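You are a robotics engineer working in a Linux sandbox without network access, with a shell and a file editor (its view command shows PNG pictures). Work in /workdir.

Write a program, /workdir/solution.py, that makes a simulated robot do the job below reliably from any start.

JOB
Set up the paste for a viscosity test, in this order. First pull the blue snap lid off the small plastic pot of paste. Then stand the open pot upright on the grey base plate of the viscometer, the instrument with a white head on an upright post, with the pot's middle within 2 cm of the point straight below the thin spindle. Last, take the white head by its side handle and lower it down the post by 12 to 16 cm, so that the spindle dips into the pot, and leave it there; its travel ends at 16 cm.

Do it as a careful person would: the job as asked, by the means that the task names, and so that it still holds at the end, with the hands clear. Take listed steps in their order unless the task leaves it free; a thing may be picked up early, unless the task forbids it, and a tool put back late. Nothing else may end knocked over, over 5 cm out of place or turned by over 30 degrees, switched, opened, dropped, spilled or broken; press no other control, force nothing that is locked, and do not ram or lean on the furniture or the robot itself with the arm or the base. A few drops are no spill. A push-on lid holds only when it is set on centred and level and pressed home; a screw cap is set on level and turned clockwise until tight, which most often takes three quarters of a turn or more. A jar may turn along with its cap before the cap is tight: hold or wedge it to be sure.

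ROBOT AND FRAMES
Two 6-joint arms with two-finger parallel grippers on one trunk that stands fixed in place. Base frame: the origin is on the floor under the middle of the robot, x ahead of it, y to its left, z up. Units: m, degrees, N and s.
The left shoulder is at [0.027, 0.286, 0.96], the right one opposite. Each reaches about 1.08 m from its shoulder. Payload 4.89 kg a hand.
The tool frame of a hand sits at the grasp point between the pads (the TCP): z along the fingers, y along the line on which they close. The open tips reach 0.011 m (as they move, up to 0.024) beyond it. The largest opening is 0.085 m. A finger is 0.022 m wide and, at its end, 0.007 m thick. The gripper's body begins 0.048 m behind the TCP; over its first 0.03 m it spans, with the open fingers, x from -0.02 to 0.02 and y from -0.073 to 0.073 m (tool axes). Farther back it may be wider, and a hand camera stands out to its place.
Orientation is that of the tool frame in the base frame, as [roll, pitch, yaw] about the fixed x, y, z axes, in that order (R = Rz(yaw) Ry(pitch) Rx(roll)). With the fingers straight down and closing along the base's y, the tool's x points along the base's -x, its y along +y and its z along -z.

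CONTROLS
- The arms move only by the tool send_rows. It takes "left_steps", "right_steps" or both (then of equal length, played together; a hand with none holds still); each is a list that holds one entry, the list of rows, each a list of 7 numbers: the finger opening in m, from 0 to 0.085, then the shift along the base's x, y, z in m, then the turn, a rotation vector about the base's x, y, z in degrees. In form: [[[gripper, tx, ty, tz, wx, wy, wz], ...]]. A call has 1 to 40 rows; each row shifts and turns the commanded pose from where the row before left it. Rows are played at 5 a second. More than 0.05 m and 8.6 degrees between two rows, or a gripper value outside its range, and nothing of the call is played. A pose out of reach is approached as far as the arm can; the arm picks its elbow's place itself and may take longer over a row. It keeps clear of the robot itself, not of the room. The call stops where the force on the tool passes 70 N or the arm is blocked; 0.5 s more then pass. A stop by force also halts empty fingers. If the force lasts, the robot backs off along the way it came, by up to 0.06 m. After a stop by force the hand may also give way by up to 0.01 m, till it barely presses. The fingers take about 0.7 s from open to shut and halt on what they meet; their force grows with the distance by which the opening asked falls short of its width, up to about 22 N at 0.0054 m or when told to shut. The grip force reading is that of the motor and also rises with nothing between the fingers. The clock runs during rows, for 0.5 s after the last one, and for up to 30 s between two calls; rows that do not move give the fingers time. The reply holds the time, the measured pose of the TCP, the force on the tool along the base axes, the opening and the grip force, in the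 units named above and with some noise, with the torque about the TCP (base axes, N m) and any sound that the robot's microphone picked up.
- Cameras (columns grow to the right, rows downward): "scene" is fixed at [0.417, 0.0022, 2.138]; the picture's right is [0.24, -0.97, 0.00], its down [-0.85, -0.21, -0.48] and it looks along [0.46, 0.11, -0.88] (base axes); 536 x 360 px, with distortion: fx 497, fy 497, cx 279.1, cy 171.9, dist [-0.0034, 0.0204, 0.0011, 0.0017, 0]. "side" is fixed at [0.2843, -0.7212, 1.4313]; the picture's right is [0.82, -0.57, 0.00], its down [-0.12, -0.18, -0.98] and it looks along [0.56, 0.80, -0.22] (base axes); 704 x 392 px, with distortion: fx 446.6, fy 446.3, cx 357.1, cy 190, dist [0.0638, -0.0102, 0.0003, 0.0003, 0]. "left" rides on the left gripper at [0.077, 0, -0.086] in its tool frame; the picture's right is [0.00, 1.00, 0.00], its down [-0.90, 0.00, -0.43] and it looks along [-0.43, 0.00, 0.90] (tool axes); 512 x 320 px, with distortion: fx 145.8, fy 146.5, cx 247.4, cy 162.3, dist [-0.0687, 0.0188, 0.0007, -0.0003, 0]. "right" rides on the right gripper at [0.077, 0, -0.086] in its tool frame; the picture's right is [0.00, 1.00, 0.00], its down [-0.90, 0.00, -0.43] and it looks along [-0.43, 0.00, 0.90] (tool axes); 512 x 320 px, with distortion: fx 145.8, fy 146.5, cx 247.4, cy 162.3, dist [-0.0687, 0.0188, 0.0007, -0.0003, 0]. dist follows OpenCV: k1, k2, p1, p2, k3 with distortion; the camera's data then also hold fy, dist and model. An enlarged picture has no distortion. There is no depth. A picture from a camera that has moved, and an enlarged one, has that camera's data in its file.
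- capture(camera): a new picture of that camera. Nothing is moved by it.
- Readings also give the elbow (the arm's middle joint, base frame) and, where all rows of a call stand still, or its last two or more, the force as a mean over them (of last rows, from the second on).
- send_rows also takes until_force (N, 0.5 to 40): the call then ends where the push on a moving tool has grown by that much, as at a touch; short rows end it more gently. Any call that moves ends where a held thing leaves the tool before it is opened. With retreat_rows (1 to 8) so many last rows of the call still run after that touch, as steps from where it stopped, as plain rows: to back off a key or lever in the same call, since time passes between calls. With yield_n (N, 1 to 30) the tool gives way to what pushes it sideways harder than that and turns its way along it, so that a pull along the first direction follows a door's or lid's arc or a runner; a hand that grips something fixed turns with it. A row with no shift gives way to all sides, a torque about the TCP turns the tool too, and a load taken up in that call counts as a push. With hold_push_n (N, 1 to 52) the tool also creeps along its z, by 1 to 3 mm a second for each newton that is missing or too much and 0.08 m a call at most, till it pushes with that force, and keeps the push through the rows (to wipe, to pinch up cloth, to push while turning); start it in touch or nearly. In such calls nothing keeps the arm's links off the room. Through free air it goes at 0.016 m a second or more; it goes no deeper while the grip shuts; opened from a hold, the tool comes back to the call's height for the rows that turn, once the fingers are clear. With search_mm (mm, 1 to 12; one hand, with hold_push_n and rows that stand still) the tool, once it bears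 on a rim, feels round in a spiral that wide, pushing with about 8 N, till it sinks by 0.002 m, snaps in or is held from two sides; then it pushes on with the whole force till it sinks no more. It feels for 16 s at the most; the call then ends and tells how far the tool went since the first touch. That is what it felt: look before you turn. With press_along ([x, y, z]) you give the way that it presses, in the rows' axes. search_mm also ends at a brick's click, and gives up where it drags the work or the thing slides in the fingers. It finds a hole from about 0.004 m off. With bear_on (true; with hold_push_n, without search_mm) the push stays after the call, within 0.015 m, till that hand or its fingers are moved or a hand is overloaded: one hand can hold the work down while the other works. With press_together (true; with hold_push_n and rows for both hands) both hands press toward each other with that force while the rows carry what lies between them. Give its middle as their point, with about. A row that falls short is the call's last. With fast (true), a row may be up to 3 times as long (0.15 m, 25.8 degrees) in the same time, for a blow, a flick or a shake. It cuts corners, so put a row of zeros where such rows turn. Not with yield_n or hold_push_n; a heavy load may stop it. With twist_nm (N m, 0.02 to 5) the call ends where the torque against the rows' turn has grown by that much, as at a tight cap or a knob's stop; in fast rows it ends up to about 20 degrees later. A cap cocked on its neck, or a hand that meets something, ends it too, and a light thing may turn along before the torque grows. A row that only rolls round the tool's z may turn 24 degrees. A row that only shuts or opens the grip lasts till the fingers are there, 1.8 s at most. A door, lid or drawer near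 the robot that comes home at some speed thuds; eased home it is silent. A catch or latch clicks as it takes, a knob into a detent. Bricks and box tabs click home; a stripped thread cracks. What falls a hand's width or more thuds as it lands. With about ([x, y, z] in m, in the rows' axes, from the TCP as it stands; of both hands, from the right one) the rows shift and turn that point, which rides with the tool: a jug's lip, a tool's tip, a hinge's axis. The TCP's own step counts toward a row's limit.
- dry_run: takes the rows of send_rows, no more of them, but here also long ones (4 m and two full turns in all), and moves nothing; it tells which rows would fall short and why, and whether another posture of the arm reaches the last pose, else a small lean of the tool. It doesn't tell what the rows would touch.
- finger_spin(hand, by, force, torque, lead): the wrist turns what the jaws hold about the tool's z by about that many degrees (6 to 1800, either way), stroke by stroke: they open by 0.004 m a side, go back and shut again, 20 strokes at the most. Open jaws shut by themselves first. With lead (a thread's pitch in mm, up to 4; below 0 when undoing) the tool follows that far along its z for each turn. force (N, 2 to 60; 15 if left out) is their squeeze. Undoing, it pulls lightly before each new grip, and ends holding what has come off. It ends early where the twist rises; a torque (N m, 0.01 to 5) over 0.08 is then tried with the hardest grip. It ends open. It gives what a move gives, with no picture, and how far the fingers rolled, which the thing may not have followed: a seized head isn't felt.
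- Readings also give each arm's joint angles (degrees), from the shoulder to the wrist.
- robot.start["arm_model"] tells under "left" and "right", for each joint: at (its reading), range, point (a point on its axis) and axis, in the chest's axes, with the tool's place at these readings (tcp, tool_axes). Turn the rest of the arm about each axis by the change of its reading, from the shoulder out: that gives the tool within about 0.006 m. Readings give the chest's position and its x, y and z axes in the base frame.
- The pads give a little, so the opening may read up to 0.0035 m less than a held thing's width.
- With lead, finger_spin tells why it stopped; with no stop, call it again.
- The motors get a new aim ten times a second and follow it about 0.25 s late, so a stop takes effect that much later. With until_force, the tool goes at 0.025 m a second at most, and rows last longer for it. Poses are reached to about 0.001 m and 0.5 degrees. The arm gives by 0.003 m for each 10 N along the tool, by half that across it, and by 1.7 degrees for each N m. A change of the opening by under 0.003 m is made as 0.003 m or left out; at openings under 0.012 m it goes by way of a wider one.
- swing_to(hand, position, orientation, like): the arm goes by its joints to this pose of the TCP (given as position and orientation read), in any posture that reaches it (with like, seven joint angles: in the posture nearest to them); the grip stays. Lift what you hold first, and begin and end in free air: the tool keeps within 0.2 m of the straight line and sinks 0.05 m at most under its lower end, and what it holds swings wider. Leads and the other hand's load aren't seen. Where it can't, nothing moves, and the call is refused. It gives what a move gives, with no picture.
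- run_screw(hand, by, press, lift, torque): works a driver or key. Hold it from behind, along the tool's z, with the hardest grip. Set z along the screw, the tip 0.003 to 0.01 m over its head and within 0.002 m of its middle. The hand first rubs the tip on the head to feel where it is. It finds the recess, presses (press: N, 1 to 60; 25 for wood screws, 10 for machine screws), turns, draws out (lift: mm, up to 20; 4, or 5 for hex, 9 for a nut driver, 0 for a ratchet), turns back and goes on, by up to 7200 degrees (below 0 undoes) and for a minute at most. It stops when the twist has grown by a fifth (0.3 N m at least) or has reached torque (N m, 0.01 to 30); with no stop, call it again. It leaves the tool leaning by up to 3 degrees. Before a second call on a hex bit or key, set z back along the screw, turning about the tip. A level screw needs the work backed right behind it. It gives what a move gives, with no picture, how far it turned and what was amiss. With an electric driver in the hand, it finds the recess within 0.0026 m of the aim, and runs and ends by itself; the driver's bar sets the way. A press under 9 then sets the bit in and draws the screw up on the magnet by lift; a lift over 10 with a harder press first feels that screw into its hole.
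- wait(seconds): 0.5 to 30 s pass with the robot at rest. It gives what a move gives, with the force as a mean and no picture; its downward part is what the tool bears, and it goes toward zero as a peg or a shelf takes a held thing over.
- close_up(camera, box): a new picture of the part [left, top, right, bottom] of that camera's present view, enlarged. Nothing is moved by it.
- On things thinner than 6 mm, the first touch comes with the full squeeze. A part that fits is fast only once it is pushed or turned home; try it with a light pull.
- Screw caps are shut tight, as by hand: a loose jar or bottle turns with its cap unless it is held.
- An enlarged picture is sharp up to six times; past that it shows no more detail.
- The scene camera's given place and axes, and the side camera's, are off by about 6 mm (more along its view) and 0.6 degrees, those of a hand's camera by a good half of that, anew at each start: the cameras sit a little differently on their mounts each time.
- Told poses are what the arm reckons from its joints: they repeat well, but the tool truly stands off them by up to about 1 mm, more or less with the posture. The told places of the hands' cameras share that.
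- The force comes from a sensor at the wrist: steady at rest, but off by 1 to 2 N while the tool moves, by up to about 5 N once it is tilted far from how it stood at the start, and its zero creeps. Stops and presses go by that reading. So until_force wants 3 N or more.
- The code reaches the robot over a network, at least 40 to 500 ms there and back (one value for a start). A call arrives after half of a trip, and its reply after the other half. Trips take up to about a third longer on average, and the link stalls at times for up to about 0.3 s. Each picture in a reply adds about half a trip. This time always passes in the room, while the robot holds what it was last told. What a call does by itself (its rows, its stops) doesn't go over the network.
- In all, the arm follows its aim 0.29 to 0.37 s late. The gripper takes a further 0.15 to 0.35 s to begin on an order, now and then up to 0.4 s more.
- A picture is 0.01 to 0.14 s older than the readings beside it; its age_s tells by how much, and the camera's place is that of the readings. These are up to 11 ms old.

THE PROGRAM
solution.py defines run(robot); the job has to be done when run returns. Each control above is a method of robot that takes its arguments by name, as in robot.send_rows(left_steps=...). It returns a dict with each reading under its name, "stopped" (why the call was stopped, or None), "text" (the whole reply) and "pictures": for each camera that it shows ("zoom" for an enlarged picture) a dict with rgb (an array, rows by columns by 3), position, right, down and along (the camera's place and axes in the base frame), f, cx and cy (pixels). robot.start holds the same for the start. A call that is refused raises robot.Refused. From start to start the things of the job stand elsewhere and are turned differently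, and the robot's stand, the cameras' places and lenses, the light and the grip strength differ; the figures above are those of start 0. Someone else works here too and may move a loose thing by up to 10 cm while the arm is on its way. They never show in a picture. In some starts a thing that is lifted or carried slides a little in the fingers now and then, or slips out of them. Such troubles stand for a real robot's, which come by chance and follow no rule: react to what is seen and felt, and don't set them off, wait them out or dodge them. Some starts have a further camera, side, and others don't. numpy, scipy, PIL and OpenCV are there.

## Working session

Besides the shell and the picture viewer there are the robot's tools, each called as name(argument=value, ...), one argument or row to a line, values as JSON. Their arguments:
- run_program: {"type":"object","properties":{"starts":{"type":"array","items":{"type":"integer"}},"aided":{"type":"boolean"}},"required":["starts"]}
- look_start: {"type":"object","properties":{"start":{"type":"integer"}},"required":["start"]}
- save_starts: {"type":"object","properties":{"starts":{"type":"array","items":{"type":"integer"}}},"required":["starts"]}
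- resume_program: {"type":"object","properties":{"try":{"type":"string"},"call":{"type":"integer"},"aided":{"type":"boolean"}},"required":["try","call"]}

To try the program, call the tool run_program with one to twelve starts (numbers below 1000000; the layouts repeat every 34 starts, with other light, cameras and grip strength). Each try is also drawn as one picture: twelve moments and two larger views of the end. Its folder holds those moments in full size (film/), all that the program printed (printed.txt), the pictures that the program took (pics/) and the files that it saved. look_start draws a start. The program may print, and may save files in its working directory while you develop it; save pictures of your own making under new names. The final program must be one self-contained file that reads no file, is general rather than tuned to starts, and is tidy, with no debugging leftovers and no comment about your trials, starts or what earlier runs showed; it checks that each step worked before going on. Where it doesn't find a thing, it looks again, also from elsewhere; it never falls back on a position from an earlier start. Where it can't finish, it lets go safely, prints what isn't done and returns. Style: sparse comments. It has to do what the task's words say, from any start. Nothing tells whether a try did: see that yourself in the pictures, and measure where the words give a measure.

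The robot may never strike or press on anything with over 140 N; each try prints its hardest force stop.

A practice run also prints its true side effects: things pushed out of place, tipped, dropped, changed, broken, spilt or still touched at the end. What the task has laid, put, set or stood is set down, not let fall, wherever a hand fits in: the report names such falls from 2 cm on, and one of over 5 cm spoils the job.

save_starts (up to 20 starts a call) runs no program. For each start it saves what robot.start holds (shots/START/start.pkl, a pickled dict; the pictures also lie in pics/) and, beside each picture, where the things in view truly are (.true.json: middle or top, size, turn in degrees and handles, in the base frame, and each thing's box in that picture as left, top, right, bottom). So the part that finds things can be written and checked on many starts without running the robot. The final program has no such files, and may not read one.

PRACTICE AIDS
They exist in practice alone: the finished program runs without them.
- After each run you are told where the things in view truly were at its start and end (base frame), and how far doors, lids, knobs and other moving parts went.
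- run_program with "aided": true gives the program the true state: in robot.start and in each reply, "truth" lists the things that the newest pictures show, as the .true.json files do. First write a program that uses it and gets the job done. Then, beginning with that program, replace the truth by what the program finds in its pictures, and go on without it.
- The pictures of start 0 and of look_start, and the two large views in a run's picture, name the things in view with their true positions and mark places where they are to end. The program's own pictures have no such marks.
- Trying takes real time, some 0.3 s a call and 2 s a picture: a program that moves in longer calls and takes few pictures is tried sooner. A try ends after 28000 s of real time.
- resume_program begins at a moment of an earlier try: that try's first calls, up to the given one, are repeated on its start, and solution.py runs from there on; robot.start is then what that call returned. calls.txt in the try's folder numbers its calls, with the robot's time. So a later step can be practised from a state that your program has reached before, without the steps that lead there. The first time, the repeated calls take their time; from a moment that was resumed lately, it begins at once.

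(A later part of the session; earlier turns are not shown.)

run_program(
  starts=[101,102,103,104,105,106,107,108,109,110,111,112],
)

```text
start 101: the program ran to its end; ended at 148 s after 74 calls; force stops 0; side effects: none; picture: runs/014_start101/film.png
truly, at the start (base frame, m): mixing cup middle [0.869, 0.25, 0.873], turned -86.0 degrees; viscometer base top [0.95, 0.0, 0.846], turned -90.0 degrees; viscometer head middle [0.969, -0.001, 1.282], slid to 0.0 (shut 0.0, open 0.16)
truly, at the end (base frame, m): mixing cup middle [0.947, 0.0, 0.889], turned -116.0 degrees; viscometer base top [0.95, 0.0, 0.846], turned -90.0 degrees; viscometer head middle [0.969, -0.001, 1.135], slid to 0.1475 (shut 0.0, open 0.16); viscometer start button middle [0.868, -0.022, 1.123], slid to -0.0 (shut 0.0, open 0.003); viscometer power button middle [0.868, 0.022, 1.123], slid to -0.0 (shut 0.0, open 0.003); viscometer spindle middle [0.95, 0.0, 0.91], turned to 0.0 degrees (shut 0.0, open 360.0); viscometer speed dial middle [1.08, -0.06, 0.857], turned to 0.0 degrees (shut 0.0, open 160.0); lid middle [0.821, 0.254, 0.835], turned -97.0 degrees; viscometer cord middle [1.148, -0.237, 0.838]
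truly, parts that move: viscometer head slides from 0 (shut) to 160 (open) mm: 0 at the start, 0 to 147.5 on the way, 147.5 at the end; viscometer power button slides from 0 (shut) to 3 (open) mm: -0 at the start, -0 to -0 on the way, -0 at the end; viscometer start button slides from 0 (shut) to 3 (open) mm: -0 at the start, -0 to -0 on the way, -0 at the end; viscometer spindle turns from 0 (shut) to 360 (open) degrees: 0 at the start, 0 to 0 on the way, 0 at the end; third electrical bench drawer slides from 0 (shut) to 360 (open) mm: 0 at the start, 0 to 0 on the way, 0 at the end; viscometer speed dial turns from 0 (shut) to 160 (open) degrees: 0 at the start, 0 to 0 on the way, 0 at the end; fourth electrical bench drawer slides from 0 (shut) to 360 (open) mm: 0 at the start, 0 to 0 on the way, 0 at the end
Done: the pot stands under the spindle and the head is 14.7 cm down.

start 102: the program ran to its end; ended at 157 s after 76 calls; force stops 0; side effects: none; picture: runs/014_start102/film.png
truly, at the start (base frame, m): mixing cup middle [0.923, 0.392, 0.873], turned 132.0 degrees; viscometer base top [0.95, 0.0, 0.846], turned -90.0 degrees; viscometer head middle [0.969, -0.001, 1.282], slid to 0.0 (shut 0.0, open 0.16)
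truly, at the end (base frame, m): mixing cup middle [0.947, 0.0, 0.889], turned 58.0 degrees; viscometer base top [0.95, 0.0, 0.846], turned -90.0 degrees; viscometer head middle [0.969, -0.001, 1.134], slid to 0.1478 (shut 0.0, open 0.16); viscometer start button middle [0.868, -0.022, 1.123], slid to -0.0 (shut 0.0, open 0.003); viscometer power button middle [0.868, 0.022, 1.123], slid to -0.0 (shut 0.0, open 0.003); viscometer spindle middle [0.95, 0.0, 0.91], turned to 0.0 degrees (shut 0.0, open 360.0); viscometer speed dial middle [1.08, -0.06, 0.857], turned to 0.0 degrees (shut 0.0, open 160.0); lid middle [0.824, 0.253, 0.835], turned 79.0 degrees; viscometer cord middle [1.148, -0.237, 0.838]
truly, parts that move: viscometer head slides from 0 (shut) to 160 (open) mm: 0 at the start, 0 to 147.8 on the way, 147.8 at the end; viscometer power button slides from 0 (shut) to 3 (open) mm: -0 at the start, -0 to -0 on the way, -0 at the end; viscometer start button slides from 0 (shut) to 3 (open) mm: -0 at the start, -0 to -0 on the way, -0 at the end; viscometer spindle turns from 0 (shut) to 360 (open) degrees: 0 at the start, 0 to 0 on the way, 0 at the end; third electrical bench drawer slides from 0 (shut) to 360 (open) mm: 0 at the start, 0 to 0 on the way, 0 at the end; withstand tester voltage dial turns from 0 (shut) to 230 (open) degrees: 0 at the start, 0 to 0 on the way, 0 at the end; viscometer speed dial turns from 0 (shut) to 160 (open) degrees: 0 at the start, 0 to 0 on the way, 0 at the end
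Done: the pot stands under the spindle and the head is 14.8 cm down.

start 103: the program ran to its end; ended at 132 s after 72 calls; force stops 0; side effects: none; picture: runs/014_start103/film.png
truly, at the start (base frame, m): mixing cup middle [0.646, 0.198, 0.873], turned -4.0 degrees; viscometer base top [0.95, 0.0, 0.846], turned -90.0 degrees; viscometer head middle [0.969, -0.001, 1.282], slid to 0.0 (shut 0.0, open 0.16)
truly, at the end (base frame, m): mixing cup middle [0.948, 0.002, 0.889], turned -27.0 degrees; viscometer base top [0.95, 0.0, 0.846], turned -90.0 degrees; viscometer head middle [0.969, -0.001, 1.136], slid to 0.1465 (shut 0.0, open 0.16); viscometer start button middle [0.868, -0.022, 1.124], slid to -0.0 (shut 0.0, open 0.003); viscometer power button middle [0.868, 0.022, 1.124], slid to -0.0 (shut 0.0, open 0.003); viscometer spindle middle [0.95, 0.0, 0.911], turned to 0.0 degrees (shut 0.0, open 360.0); viscometer speed dial middle [1.08, -0.06, 0.857], turned to 0.0 degrees (shut 0.0, open 160.0); lid middle [0.826, 0.254, 0.835], turned -7.0 degrees; viscometer cord middle [1.148, -0.236, 0.838]
truly, parts that move: viscometer head slides from 0 (shut) to 160 (open) mm: 0 at the start, 0 to 146.5 on the way, 146.5 at the end; viscometer power button slides from 0 (shut) to 3 (open) mm: -0 at the start, -0 to -0 on the way, -0 at the end; viscometer start button slides from 0 (shut) to 3 (open) mm: -0 at the start, -0 to -0 on the way, -0 at the end; viscometer spindle turns from 0 (shut) to 360 (open) degrees: 0 at the start, 0 to 0 on the way, 0 at the end; third electrical bench drawer slides from 0 (shut) to 360 (open) mm: 0 at the start, 0 to 0 on the way, 0 at the end; viscometer speed dial turns from 0 (shut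) to 160 (open) degrees: 0 at the start, 0 to 0 on the way, 0 at the end
Done: the pot stands under the spindle and the head is 14.7 cm down.

start 104: the program ran to its end; ended at 136 s after 74 calls; force stops 0; side effects: none; picture: runs/014_start104/film.png
truly, at the start (base frame, m): mixing cup middle [0.88, 0.23, 0.873], turned -94.0 degrees; viscometer base top [0.95, -0.05, 0.846], turned -90.0 degrees; viscometer head middle [0.969, -0.051, 1.282], slid to 0.0 (shut 0.0, open 0.16)
truly, at the end (base frame, m): mixing cup middle [0.949, -0.053, 0.889], turned -128.0 degrees; viscometer base top [0.95, -0.05, 0.846], turned -90.0 degrees; viscometer head middle [0.969, -0.051, 1.135], slid to 0.1475 (shut 0.0, open 0.16); viscometer start button middle [0.868, -0.072, 1.123], slid to -0.0 (shut 0.0, open 0.003); viscometer power button middle [0.868, -0.028, 1.123], slid to -0.0 (shut 0.0, open 0.003); viscometer spindle middle [0.95, -0.05, 0.91], turned to 0.0 degrees (shut 0.0, open 360.0); viscometer speed dial middle [1.08, -0.11, 0.857], turned to 0.0 degrees (shut 0.0, open 160.0); lid middle [0.826, 0.202, 0.835], turned -106.0 degrees; viscometer cord middle [1.148, -0.287, 0.838]
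truly, parts that move: viscometer head slides from 0 (shut) to 160 (open) mm: 0 at the start, 0 to 147.5 on the way, 147.5 at the end; viscometer start button slides from 0 (shut) to 3 (open) mm: -0 at the start, -0 to -0 on the way, -0 at the end; viscometer power button slides from 0 (shut) to 3 (open) mm: -0 at the start, -0 to -0 on the way, -0 at the end; viscometer spindle turns from 0 (shut) to 360 (open) degrees: 0 at the start, 0 to 0 on the way, 0 at the end; third electrical bench drawer slides from 0 (shut) to 360 (open) mm: 0 at the start, 0 to 0 on the way, 0 at the end; viscometer speed dial turns from 0 (shut) to 160 (open) degrees: 0 at the start, 0 to 0 on the way, 0 at the end
Done: the pot stands under the spindle and the head is 14.9 cm down.

start 105: the program ran to its end; ended at 172 s after 76 calls; force stops 0; side effects: none; picture: runs/014_start105/film.png
truly, at the start (base frame, m): mixing cup middle [1.003, 0.115, 0.873], turned 79.0 degrees; viscometer base top [0.95, -0.15, 0.846], turned -90.0 degrees; viscometer head middle [0.969, -0.151, 1.282], slid to 0.0 (shut 0.0, open 0.16)
truly, at the end (base frame, m): mixing cup middle [0.948, -0.152, 0.889], turned 28.0 degrees; viscometer base top [0.95, -0.15, 0.846], turned -90.0 degrees; viscometer head middle [0.969, -0.151, 1.135], slid to 0.1475 (shut 0.0, open 0.16); viscometer start button middle [0.868, -0.172, 1.123], slid to -0.0 (shut 0.0, open 0.003); viscometer power button middle [0.868, -0.128, 1.123], slid to -0.0 (shut 0.0, open 0.003); viscometer spindle middle [0.95, -0.15, 0.91], turned to 0.0 degrees (shut 0.0, open 360.0); viscometer speed dial middle [1.08, -0.21, 0.857], turned to 0.0 degrees (shut 0.0, open 160.0); lid middle [0.826,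 0.103, 0.835], turned 64.0 degrees; viscometer cord middle [1.148, -0.387, 0.838]
truly, parts that move: viscometer head slides from 0 (shut) to 160 (open) mm: 0 at the start, 0 to 147.5 on the way, 147.5 at the end; viscometer start button slides from 0 (shut) to 3 (open) mm: -0 at the start, -0 to -0 on the way, -0 at the end; viscometer power button slides from 0 (shut) to 3 (open) mm: -0 at the start, -0 to -0 on the way, -0 at the end; viscometer spindle turns from 0 (shut) to 360 (open) degrees: 0 at the start, 0 to 0 on the way, 0 at the end; withstand tester voltage dial turns from 0 (shut) to 230 (open) degrees: 0 at the start, 0 to 0 on the way, 0 at the end; viscometer speed dial turns from 0 (shut) to 160 (open) degrees: 0 at the start, 0 to 0 on the way, 0 at the end; third electrical bench drawer slides from 0 (shut) to 360 (open) mm: 0 at the start, 0 to 0 on the way, 0 at the end; fourth electrical bench drawer slides from 0 (shut) to 360 (open) mm: 0 at the start, 0 to 0 on the way, 0 at the end
Done: the pot stands under the spindle and the head is 14.8 cm down.

start 106: the program ran to its end; ended at 147 s after 72 calls; force stops 0; side effects: none; picture: runs/014_start106/film.png
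truly, at the start (base frame, m): mixing cup middle [0.687, 0.149, 0.873], turned -63.0 degrees; viscometer base top [0.95, -0.05, 0.846], turned -90.0 degrees; viscometer head middle [0.969, -0.051, 1.282], slid to 0.0 (shut 0.0, open 0.16)
truly, at the end (base frame, m): mixing cup middle [0.95, -0.051, 0.889], turned -86.0 degrees; viscometer base top [0.95, -0.05, 0.846], turned -90.0 degrees; viscometer head middle [0.969, -0.051, 1.135], slid to 0.1476 (shut 0.0, open 0.16); viscometer start button middle [0.868, -0.072, 1.123], slid to -0.0 (shut 0.0, open 0.003); viscometer power button middle [0.868, -0.028, 1.123], slid to -0.0 (shut 0.0, open 0.003); viscometer spindle middle [0.95, -0.05, 0.91], turned to 0.0 degrees (shut 0.0, open 360.0); viscometer speed dial middle [1.08, -0.11, 0.857], turned to 0.0 degrees (shut 0.0, open 160.0); lid middle [0.826, 0.204, 0.835], turned -64.0 degrees; viscometer cord middle [1.148, -0.287, 0.838]
truly, parts that move: viscometer head slides from 0 (shut) to 160 (open) mm: 0 at the start, 0 to 147.6 on the way, 147.6 at the end; viscometer start button slides from 0 (shut) to 3 (open) mm: -0 at the start, -0 to -0 on the way, -0 at the end; viscometer power button slides from 0 (shut) to 3 (open) mm: -0 at the start, -0 to -0 on the way, -0 at the end; viscometer spindle turns from 0 (shut) to 360 (open) degrees: 0 at the start, 0 to 0 on the way, 0 at the end; third electrical bench drawer slides from 0 (shut) to 360 (open) mm: 0 at the start, 0 to 0 on the way, 0 at the end; viscometer speed dial turns from 0 (shut) to 160 (open) degrees: 0 at the start, 0 to 0 on the way, 0 at the end; fourth electrical bench drawer slides from 0 (shut) to 360 (open) mm: 0 at the start, 0 to 0 on the way, 0 at the end
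Done: the pot stands under the spindle and the head is 14.8 cm down.

start 107: the program ran to its end; ended at 136 s after 74 calls; force stops 0; side effects: none; picture: runs/014_start107/film.png
truly, at the start (base frame, m): mixing cup middle [0.903, 0.275, 0.873], turned 146.0 degrees; viscometer base top [0.95, -0.1, 0.846], turned -90.0 degrees; viscometer head middle [0.969, -0.101, 1.282], slid to 0.0 (shut 0.0, open 0.16)
truly, at the end (base frame, m): mixing cup middle [0.949, -0.101, 0.889], turned 70.0 degrees; viscometer base top [0.95, -0.1, 0.846], turned -90.0 degrees; viscometer head middle [0.969, -0.101, 1.135], slid to 0.1473 (shut 0.0, open 0.16); viscometer start button middle [0.868, -0.122, 1.123], slid to -0.0 (shut 0.0, open 0.003); viscometer power button middle [0.868, -0.078, 1.123], slid to -0.0 (shut 0.0, open 0.003); viscometer spindle middle [0.95, -0.1, 0.91], turned to 0.0 degrees (shut 0.0, open 360.0); viscometer speed dial middle [1.08, -0.16, 0.857], turned to 0.0 degrees (shut 0.0, open 160.0); lid middle [0.824, 0.154, 0.835], turned 95.0 degrees; viscometer cord middle [1.148, -0.337, 0.838]
truly, parts that move: viscometer head slides from 0 (shut) to 160 (open) mm: 0 at the start, 0 to 147.3 on the way, 147.3 at the end; viscometer start button slides from 0 (shut) to 3 (open) mm: -0 at the start, -0 to -0 on the way, -0 at the end; viscometer power button slides from 0 (shut) to 3 (open) mm: -0 at the start, -0 to -0 on the way, -0 at the end; viscometer spindle turns from 0 (shut) to 360 (open) degrees: 0 at the start, 0 to 0 on the way, 0 at the end; third electrical bench drawer slides from 0 (shut) to 360 (open) mm: 0 at the start, 0 to 0 on the way, 0 at the end; withstand tester voltage dial turns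 from 0 (shut) to 230 (open) degrees: 0 at the start, 0 to 0 on the way, 0 at the end; viscometer speed dial turns from 0 (shut) to 160 (open) degrees: 0 at the start, 0 to 0 on the way, 0 at the end; fourth electrical bench drawer slides from 0 (shut) to 360 (open) mm: 0 at the start, 0 to 0 on the way, 0 at the end
Done: the pot stands under the spindle and the head is 14.7 cm down.

start 108: the program ran to its end; ended at 135 s after 72 calls; force stops 0; side effects: none; picture: runs/014_start108/film.png
truly, at the start (base frame, m): mixing cup middle [0.776, -0.034, 0.873], turned -24.0 degrees; viscometer base top [0.95, -0.05, 0.846], turned -90.0 degrees; viscometer head middle [0.969, -0.051, 1.282], slid to 0.0 (shut 0.0, open 0.16)
truly, at the end (base frame, m): mixing cup middle [0.945, -0.056, 0.889], turned -38.0 degrees; viscometer base top [0.95, -0.05, 0.846], turned -90.0 degrees; viscometer head middle [0.969, -0.051, 1.136], slid to 0.146 (shut 0.0, open 0.16); viscometer start button middle [0.868, -0.072, 1.125], slid to -0.0 (shut 0.0, open 0.003); viscometer power button middle [0.868, -0.028, 1.125], slid to -0.0 (shut 0.0, open 0.003); viscometer spindle middle [0.95, -0.05, 0.911], turned to 0.0 degrees (shut 0.0, open 360.0); viscometer speed dial middle [1.08, -0.11, 0.857], turned to 0.0 degrees (shut 0.0, open 160.0); lid middle [0.826, 0.202, 0.835], turned -15.0 degrees; viscometer cord middle [1.148, -0.287, 0.838]
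truly, parts that move: viscometer head slides from 0 (shut) to 160 (open) mm: 0 at the start, 0 to 146 on the way, 146 at the end; viscometer start button slides from 0 (shut) to 3 (open) mm: -0 at the start, -0 to -0 on the way, -0 at the end; viscometer power button slides from 0 (shut) to 3 (open) mm: -0 at the start, -0 to -0 on the way, -0 at the end; viscometer spindle turns from 0 (shut) to 360 (open) degrees: 0 at the start, 0 to 0 on the way, 0 at the end; third electrical bench drawer slides from 0 (shut) to 360 (open) mm: 0 at the start, 0 to 0 on the way, 0 at the end; viscometer speed dial turns from 0 (shut) to 160 (open) degrees: 0 at the start, 0 to 0 on the way, 0 at the end; fourth electrical bench drawer slides from 0 (shut) to 360 (open) mm: 0 at the start, 0 to 0 on the way, 0 at the end
Done: the pot stands under the spindle and the head is 14.7 cm down.

start 109: the program ran to its end; ended at 140 s after 74 calls; force stops 0; side effects: none; picture: runs/014_start109/film.png
truly, at the start (base frame, m): mixing cup middle [0.732, -0.067, 0.873], turned 31.0 degrees; viscometer base top [0.95, -0.05, 0.846], turned -90.0 degrees; viscometer head middle [0.969, -0.051, 1.282], slid to 0.0 (shut 0.0, open 0.16)
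truly, at the end (base frame, m): mixing cup middle [0.949, -0.05, 0.889], turned 19.0 degrees; viscometer base top [0.95, -0.05, 0.846], turned -90.0 degrees; viscometer head middle [0.969, -0.051, 1.135], slid to 0.1471 (shut 0.0, open 0.16); viscometer start button middle [0.868, -0.072, 1.124], slid to -0.0 (shut 0.0, open 0.003); viscometer power button middle [0.868, -0.028, 1.124], slid to -0.0 (shut 0.0, open 0.003); viscometer spindle middle [0.95, -0.05, 0.91], turned to 0.0 degrees (shut 0.0, open 360.0); viscometer speed dial middle [1.08, -0.11, 0.857], turned to 0.0 degrees (shut 0.0, open 160.0); lid middle [0.824, 0.204, 0.835], turned 41.0 degrees; viscometer cord middle [1.148, -0.287, 0.838]
truly, parts that move: viscometer head slides from 0 (shut) to 160 (open) mm: 0 at the start, 0 to 147.1 on the way, 147.1 at the end; viscometer start button slides from 0 (shut) to 3 (open) mm: -0 at the start, -0 to -0 on the way, -0 at the end; viscometer power button slides from 0 (shut) to 3 (open) mm: -0 at the start, -0 to -0 on the way, -0 at the end; viscometer spindle turns from 0 (shut) to 360 (open) degrees: 0 at the start, 0 to 0 on the way, 0 at the end; third electrical bench drawer slides from 0 (shut) to 360 (open) mm: 0 at the start, 0 to 0 on the way, 0 at the end; viscometer speed dial turns from 0 (shut) to 160 (open) degrees: 0 at the start, 0 to 0 on the way, 0 at the end; fourth electrical bench drawer slides from 0 (shut) to 360 (open) mm: 0 at the start, 0 to 0 on the way, 0 at the end
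Done: the pot stands under the spindle and the head is 14.7 cm down.

start 110: the program ran to its end; ended at 170 s after 91 calls; force stops 0; side effects: none; picture: runs/014_start110/film.png
truly, at the start (base frame, m): mixing cup middle [0.977, 0.182, 0.873], turned -114.0 degrees; viscometer base top [0.95, 0.0, 0.846], turned -90.0 degrees; viscometer head middle [0.969, -0.001, 1.282], slid to 0.0 (shut 0.0, open 0.16)
truly, at the end (base frame, m): mixing cup middle [0.947, -0.002, 0.889], turned -137.0 degrees; viscometer base top [0.95, 0.0, 0.846], turned -90.0 degrees; viscometer head middle [0.969, -0.001, 1.134], slid to 0.1477 (shut 0.0, open 0.16); viscometer start button middle [0.868, -0.022, 1.123], slid to -0.0 (shut 0.0, open 0.003); viscometer power button middle [0.868, 0.022, 1.123], slid to -0.0 (shut 0.0, open 0.003); viscometer spindle middle [0.95, 0.0, 0.91], turned to 0.0 degrees (shut 0.0, open 360.0); viscometer speed dial middle [1.08, -0.06, 0.857], turned to 0.0 degrees (shut 0.0, open 160.0); lid middle [0.824, 0.254, 0.835], turned -122.0 degrees; viscometer cord middle [1.148, -0.236, 0.838]
truly, parts that move: viscometer head slides from 0 (shut) to 160 (open) mm: 0 at the start, 0 to 147.7 on the way, 147.7 at the end; viscometer power button slides from 0 (shut) to 3 (open) mm: -0 at the start, -0 to -0 on the way, -0 at the end; viscometer start button slides from 0 (shut) to 3 (open) mm: -0 at the start, -0 to -0 on the way, -0 at the end; viscometer spindle turns from 0 (shut) to 360 (open) degrees: 0 at the start, 0 to 0 on the way, 0 at the end; viscometer speed dial turns from 0 (shut) to 160 (open) degrees: 0 at the start, 0 to 0 on the way, 0 at the end; third electrical bench drawer slides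 from 0 (shut) to 360 (open) mm: 0 at the start, 0 to 0 on the way, 0 at the end
Done: the pot stands under the spindle and the head is 14.8 cm down.

start 111: the program ran to its end; ended at 137 s after 76 calls; force stops 0; side effects: none; picture: runs/014_start111/film.png
truly, at the start (base frame, m): mixing cup middle [0.995, 0.1, 0.873], turned -50.0 degrees; viscometer base top [0.95, -0.05, 0.846], turned -90.0 degrees; viscometer head middle [0.969, -0.051, 1.282], slid to 0.0 (shut 0.0, open 0.16)
truly, at the end (base frame, m): mixing cup middle [0.951, -0.051, 0.889], turned -81.0 degrees; viscometer base top [0.95, -0.05, 0.846], turned -90.0 degrees; viscometer head middle [0.969, -0.051, 1.136], slid to 0.1464 (shut 0.0, open 0.16); viscometer start button middle [0.868, -0.072, 1.124], slid to -0.0 (shut 0.0, open 0.003); viscometer power button middle [0.868, -0.028, 1.124], slid to -0.0 (shut 0.0, open 0.003); viscometer spindle middle [0.95, -0.05, 0.911], turned to 0.0 degrees (shut 0.0, open 360.0); viscometer speed dial middle [1.08, -0.11, 0.857], turned to 0.0 degrees (shut 0.0, open 160.0); lid middle [0.822, 0.204, 0.835], turned -58.0 degrees; viscometer cord middle [1.148, -0.286, 0.838]
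truly, parts that move: viscometer head slides from 0 (shut) to 160 (open) mm: 0 at the start, 0 to 146.4 on the way, 146.4 at the end; viscometer start button slides from 0 (shut) to 3 (open) mm: -0 at the start, -0 to -0 on the way, -0 at the end; viscometer power button slides from 0 (shut) to 3 (open) mm: -0 at the start, -0 to -0 on the way, -0 at the end; viscometer spindle turns from 0 (shut) to 360 (open) degrees: 0 at the start, 0 to 0 on the way, 0 at the end; viscometer speed dial turns from 0 (shut) to 160 (open) degrees: 0 at the start, 0 to 0 on the way, 0 at the end; third electrical bench drawer slides from 0 (shut) to 360 (open) mm: 0 at the start, 0 to 0 on the way, 0 at the end
Done: the pot stands under the spindle and the head is 14.7 cm down.

start 112: the program ran to its end; ended at 137 s after 76 calls; force stops 0; side effects: none; picture: runs/014_start112/film.png
truly, at the start (base frame, m): mixing cup middle [0.675, 0.512, 0.873], turned -31.0 degrees; viscometer base top [0.95, -0.05, 0.846], turned -90.0 degrees; viscometer head middle [0.969, -0.051, 1.282], slid to 0.0 (shut 0.0, open 0.16)
truly, at the end (base frame, m): mixing cup middle [0.952, -0.052, 0.889], turned -158.0 degrees; viscometer base top [0.95, -0.05, 0.846], turned -90.0 degrees; viscometer head middle [0.969, -0.051, 1.136], slid to 0.1465 (shut 0.0, open 0.16); viscometer start button middle [0.868, -0.072, 1.124], slid to -0.0 (shut 0.0, open 0.003); viscometer power button middle [0.868, -0.028, 1.124], slid to -0.0 (shut 0.0, open 0.003); viscometer spindle middle [0.95, -0.05, 0.911], turned to 0.0 degrees (shut 0.0, open 360.0); viscometer speed dial middle [1.08, -0.11, 0.857], turned to 0.0 degrees (shut 0.0, open 160.0); lid middle [0.828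, 0.203, 0.835], turned -135.0 degrees; viscometer cord middle [1.148, -0.287, 0.838]
truly, parts that move: viscometer head slides from 0 (shut) to 160 (open) mm: 0 at the start, 0 to 146.5 on the way, 146.5 at the end; viscometer start button slides from 0 (shut) to 3 (open) mm: -0 at the start, -0 to -0 on the way, -0 at the end; viscometer power button slides from 0 (shut) to 3 (open) mm: -0 at the start, -0 to -0 on the way, -0 at the end; viscometer spindle turns from 0 (shut) to 360 (open) degrees: 0 at the start, 0 to 0 on the way, 0 at the end; withstand tester voltage dial turns from 0 (shut) to 230 (open) degrees: 0 at the start, 0 to 0 on the way, 0 at the end; withstand tester stop button slides from 0 (shut) to 3 (open) mm: -0 at the start, -0 to -0 on the way, -0 at the end; withstand tester start button slides from 0 (shut) to 3 (open) mm: -0 at the start, -0 to -0 on the way, -0 at the end; third electrical bench drawer slides from 0 (shut) to 360 (open) mm: 0 at the start, 0 to 0 on the way, 0 at the end
Done: the pot stands under the spindle and the head is 14.8 cm down.
```

View /workdir/runs/014_start110/film.png

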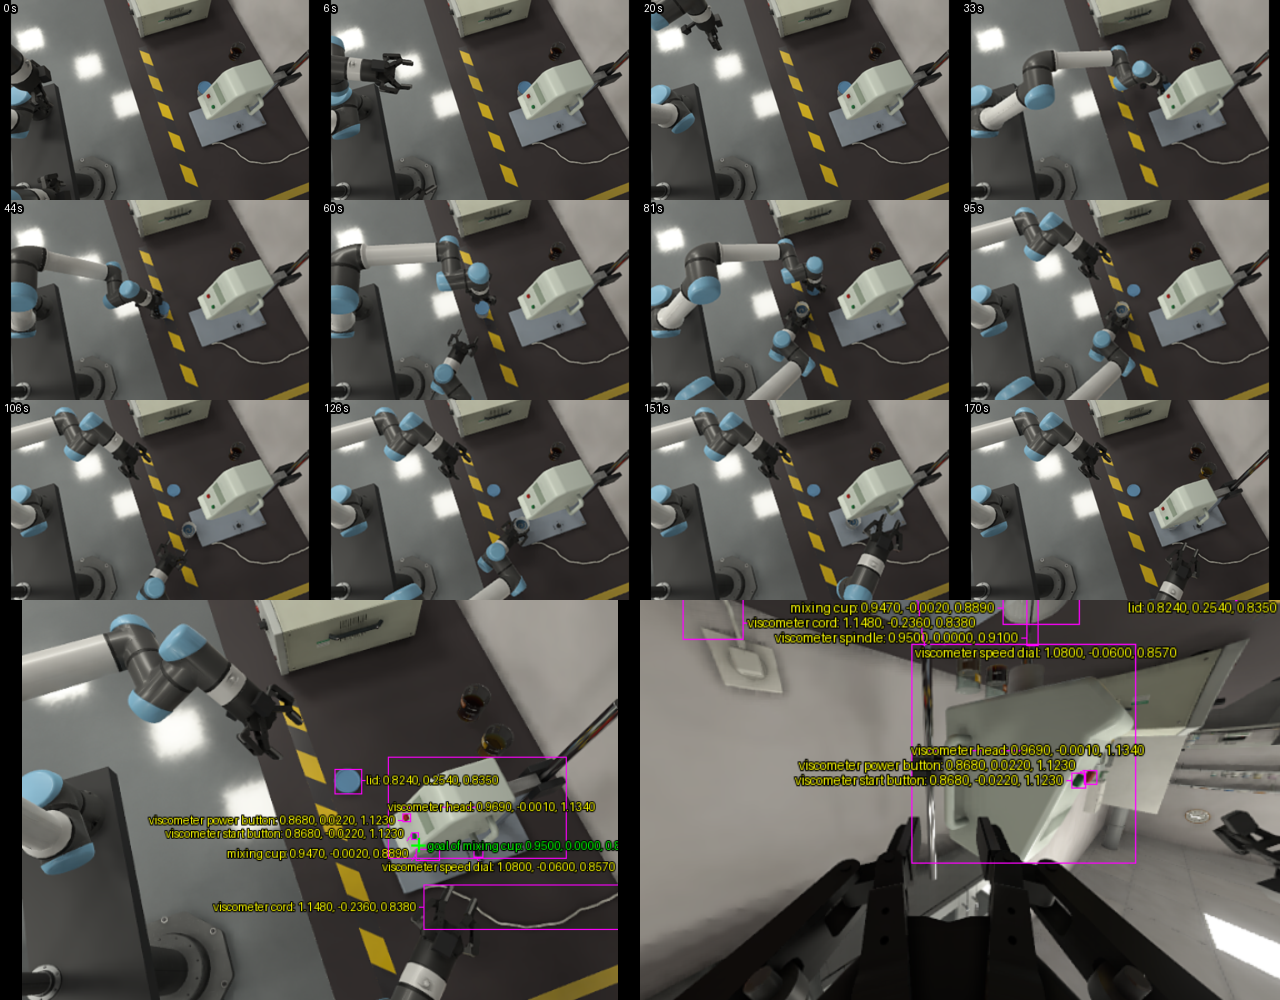

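```bash
cd /workdir && cat runs/014_start110/calls.txt | cut -c1-160 | sed -n 1,100p; ls runs/014_start110 runs/014_start110/film
```

```text
1 3.1 s send_rows
2 6.2 s send_rows
3 6.3 s capture
4 6.7 s capture
5 7.0 s capture
6 7.3 s capture
7 9.9 s send_rows
8 12.4 s send_rows
9 12.6 s close_up
10 12.9 s close_up
11 16.2 s send_rows
12 19.5 s send_rows
13 19.7 s capture
14 20.0 s capture
15 24.2 s send_rows
16 24.4 s close_up
17 26.3 s send_rows
18 26.5 s close_up
19 30.8 s send_rows
20 32.8 s send_rows
21 35.3 s send_rows
22 35.5 s capture
23 38.4 s send_rows
24 38.5 s capture
25 41.0 s send_rows
26 41.2 s capture
27 43.7 s send_rows
28 45.7 s send_rows
29 48.0 s send_rows
30 48.2 s close_up
31 52.6 s send_rows
32 56.1 s swing_to
33 59.8 s send_rows
34 60.0 s close_up
35 61.9 s send_rows
36 62.1 s close_up
37 66.7 s send_rows
38 69.0 s send_rows
39 70.6 s send_rows
40 70.8 s close_up
41 74.0 s send_rows
42 76.0 s send_rows
43 78.2 s send_rows
44 80.9 s send_rows
45 83.2 s send_rows
46 85.3 s send_rows
47 86.9 s send_rows
48 89.2 s send_rows
49 90.8 s send_rows
50 94.6 s send_rows
51 97.9 s send_rows
52 98.1 s capture
53 99.8 s send_rows
54 100.0 s capture
55 101.6 s send_rows
56 103.7 s send_rows
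57 105.9 s send_rows
58 106.1 s close_up
59 108.0 s send_rows
60 108.2 s close_up
61 110.3 s send_rows
62 110.5 s close_up
63 115.6 s send_rows
64 117.8 s send_rows
65 119.5 s send_rows
66 119.7 s capture
67 121.4 s send_rows
68 121.5 s capture
69 125.8 s send_rows
70 126.0 s capture
71 128.5 s send_rows
72 128.7 s capture
73 131.0 s send_rows
74 133.3 s send_rows
75 135.5 s send_rows
76 135.7 s close_up
77 136.2 s close_up
78 136.6 s close_up
79 138.8 s send_rows
80 142.0 s send_rows
81 145.6 s swing_to
82 149.2 s send_rows
83 151.3 s send_rows
84 154.5 s send_rows
85 156.9 s send_rows
86 157.1 s close_up
87 164.7 s send_rows
88 167.1 s send_rows
89 169.6 s send_rows
90 169.7 s close_up
91 170.1 s close_up
runs/014_start110:
calls.txt
film
film.png
pics
printed.txt
solution.py

runs/014_start110/film:
00_0s.png
01_6s.png
02_20s.png
03_33s.png
04_44s.png
05_60s.png
06_81s.png
07_95s.png
08_106s.png
09_126s.png
10_151s.png
11_170s.png
```

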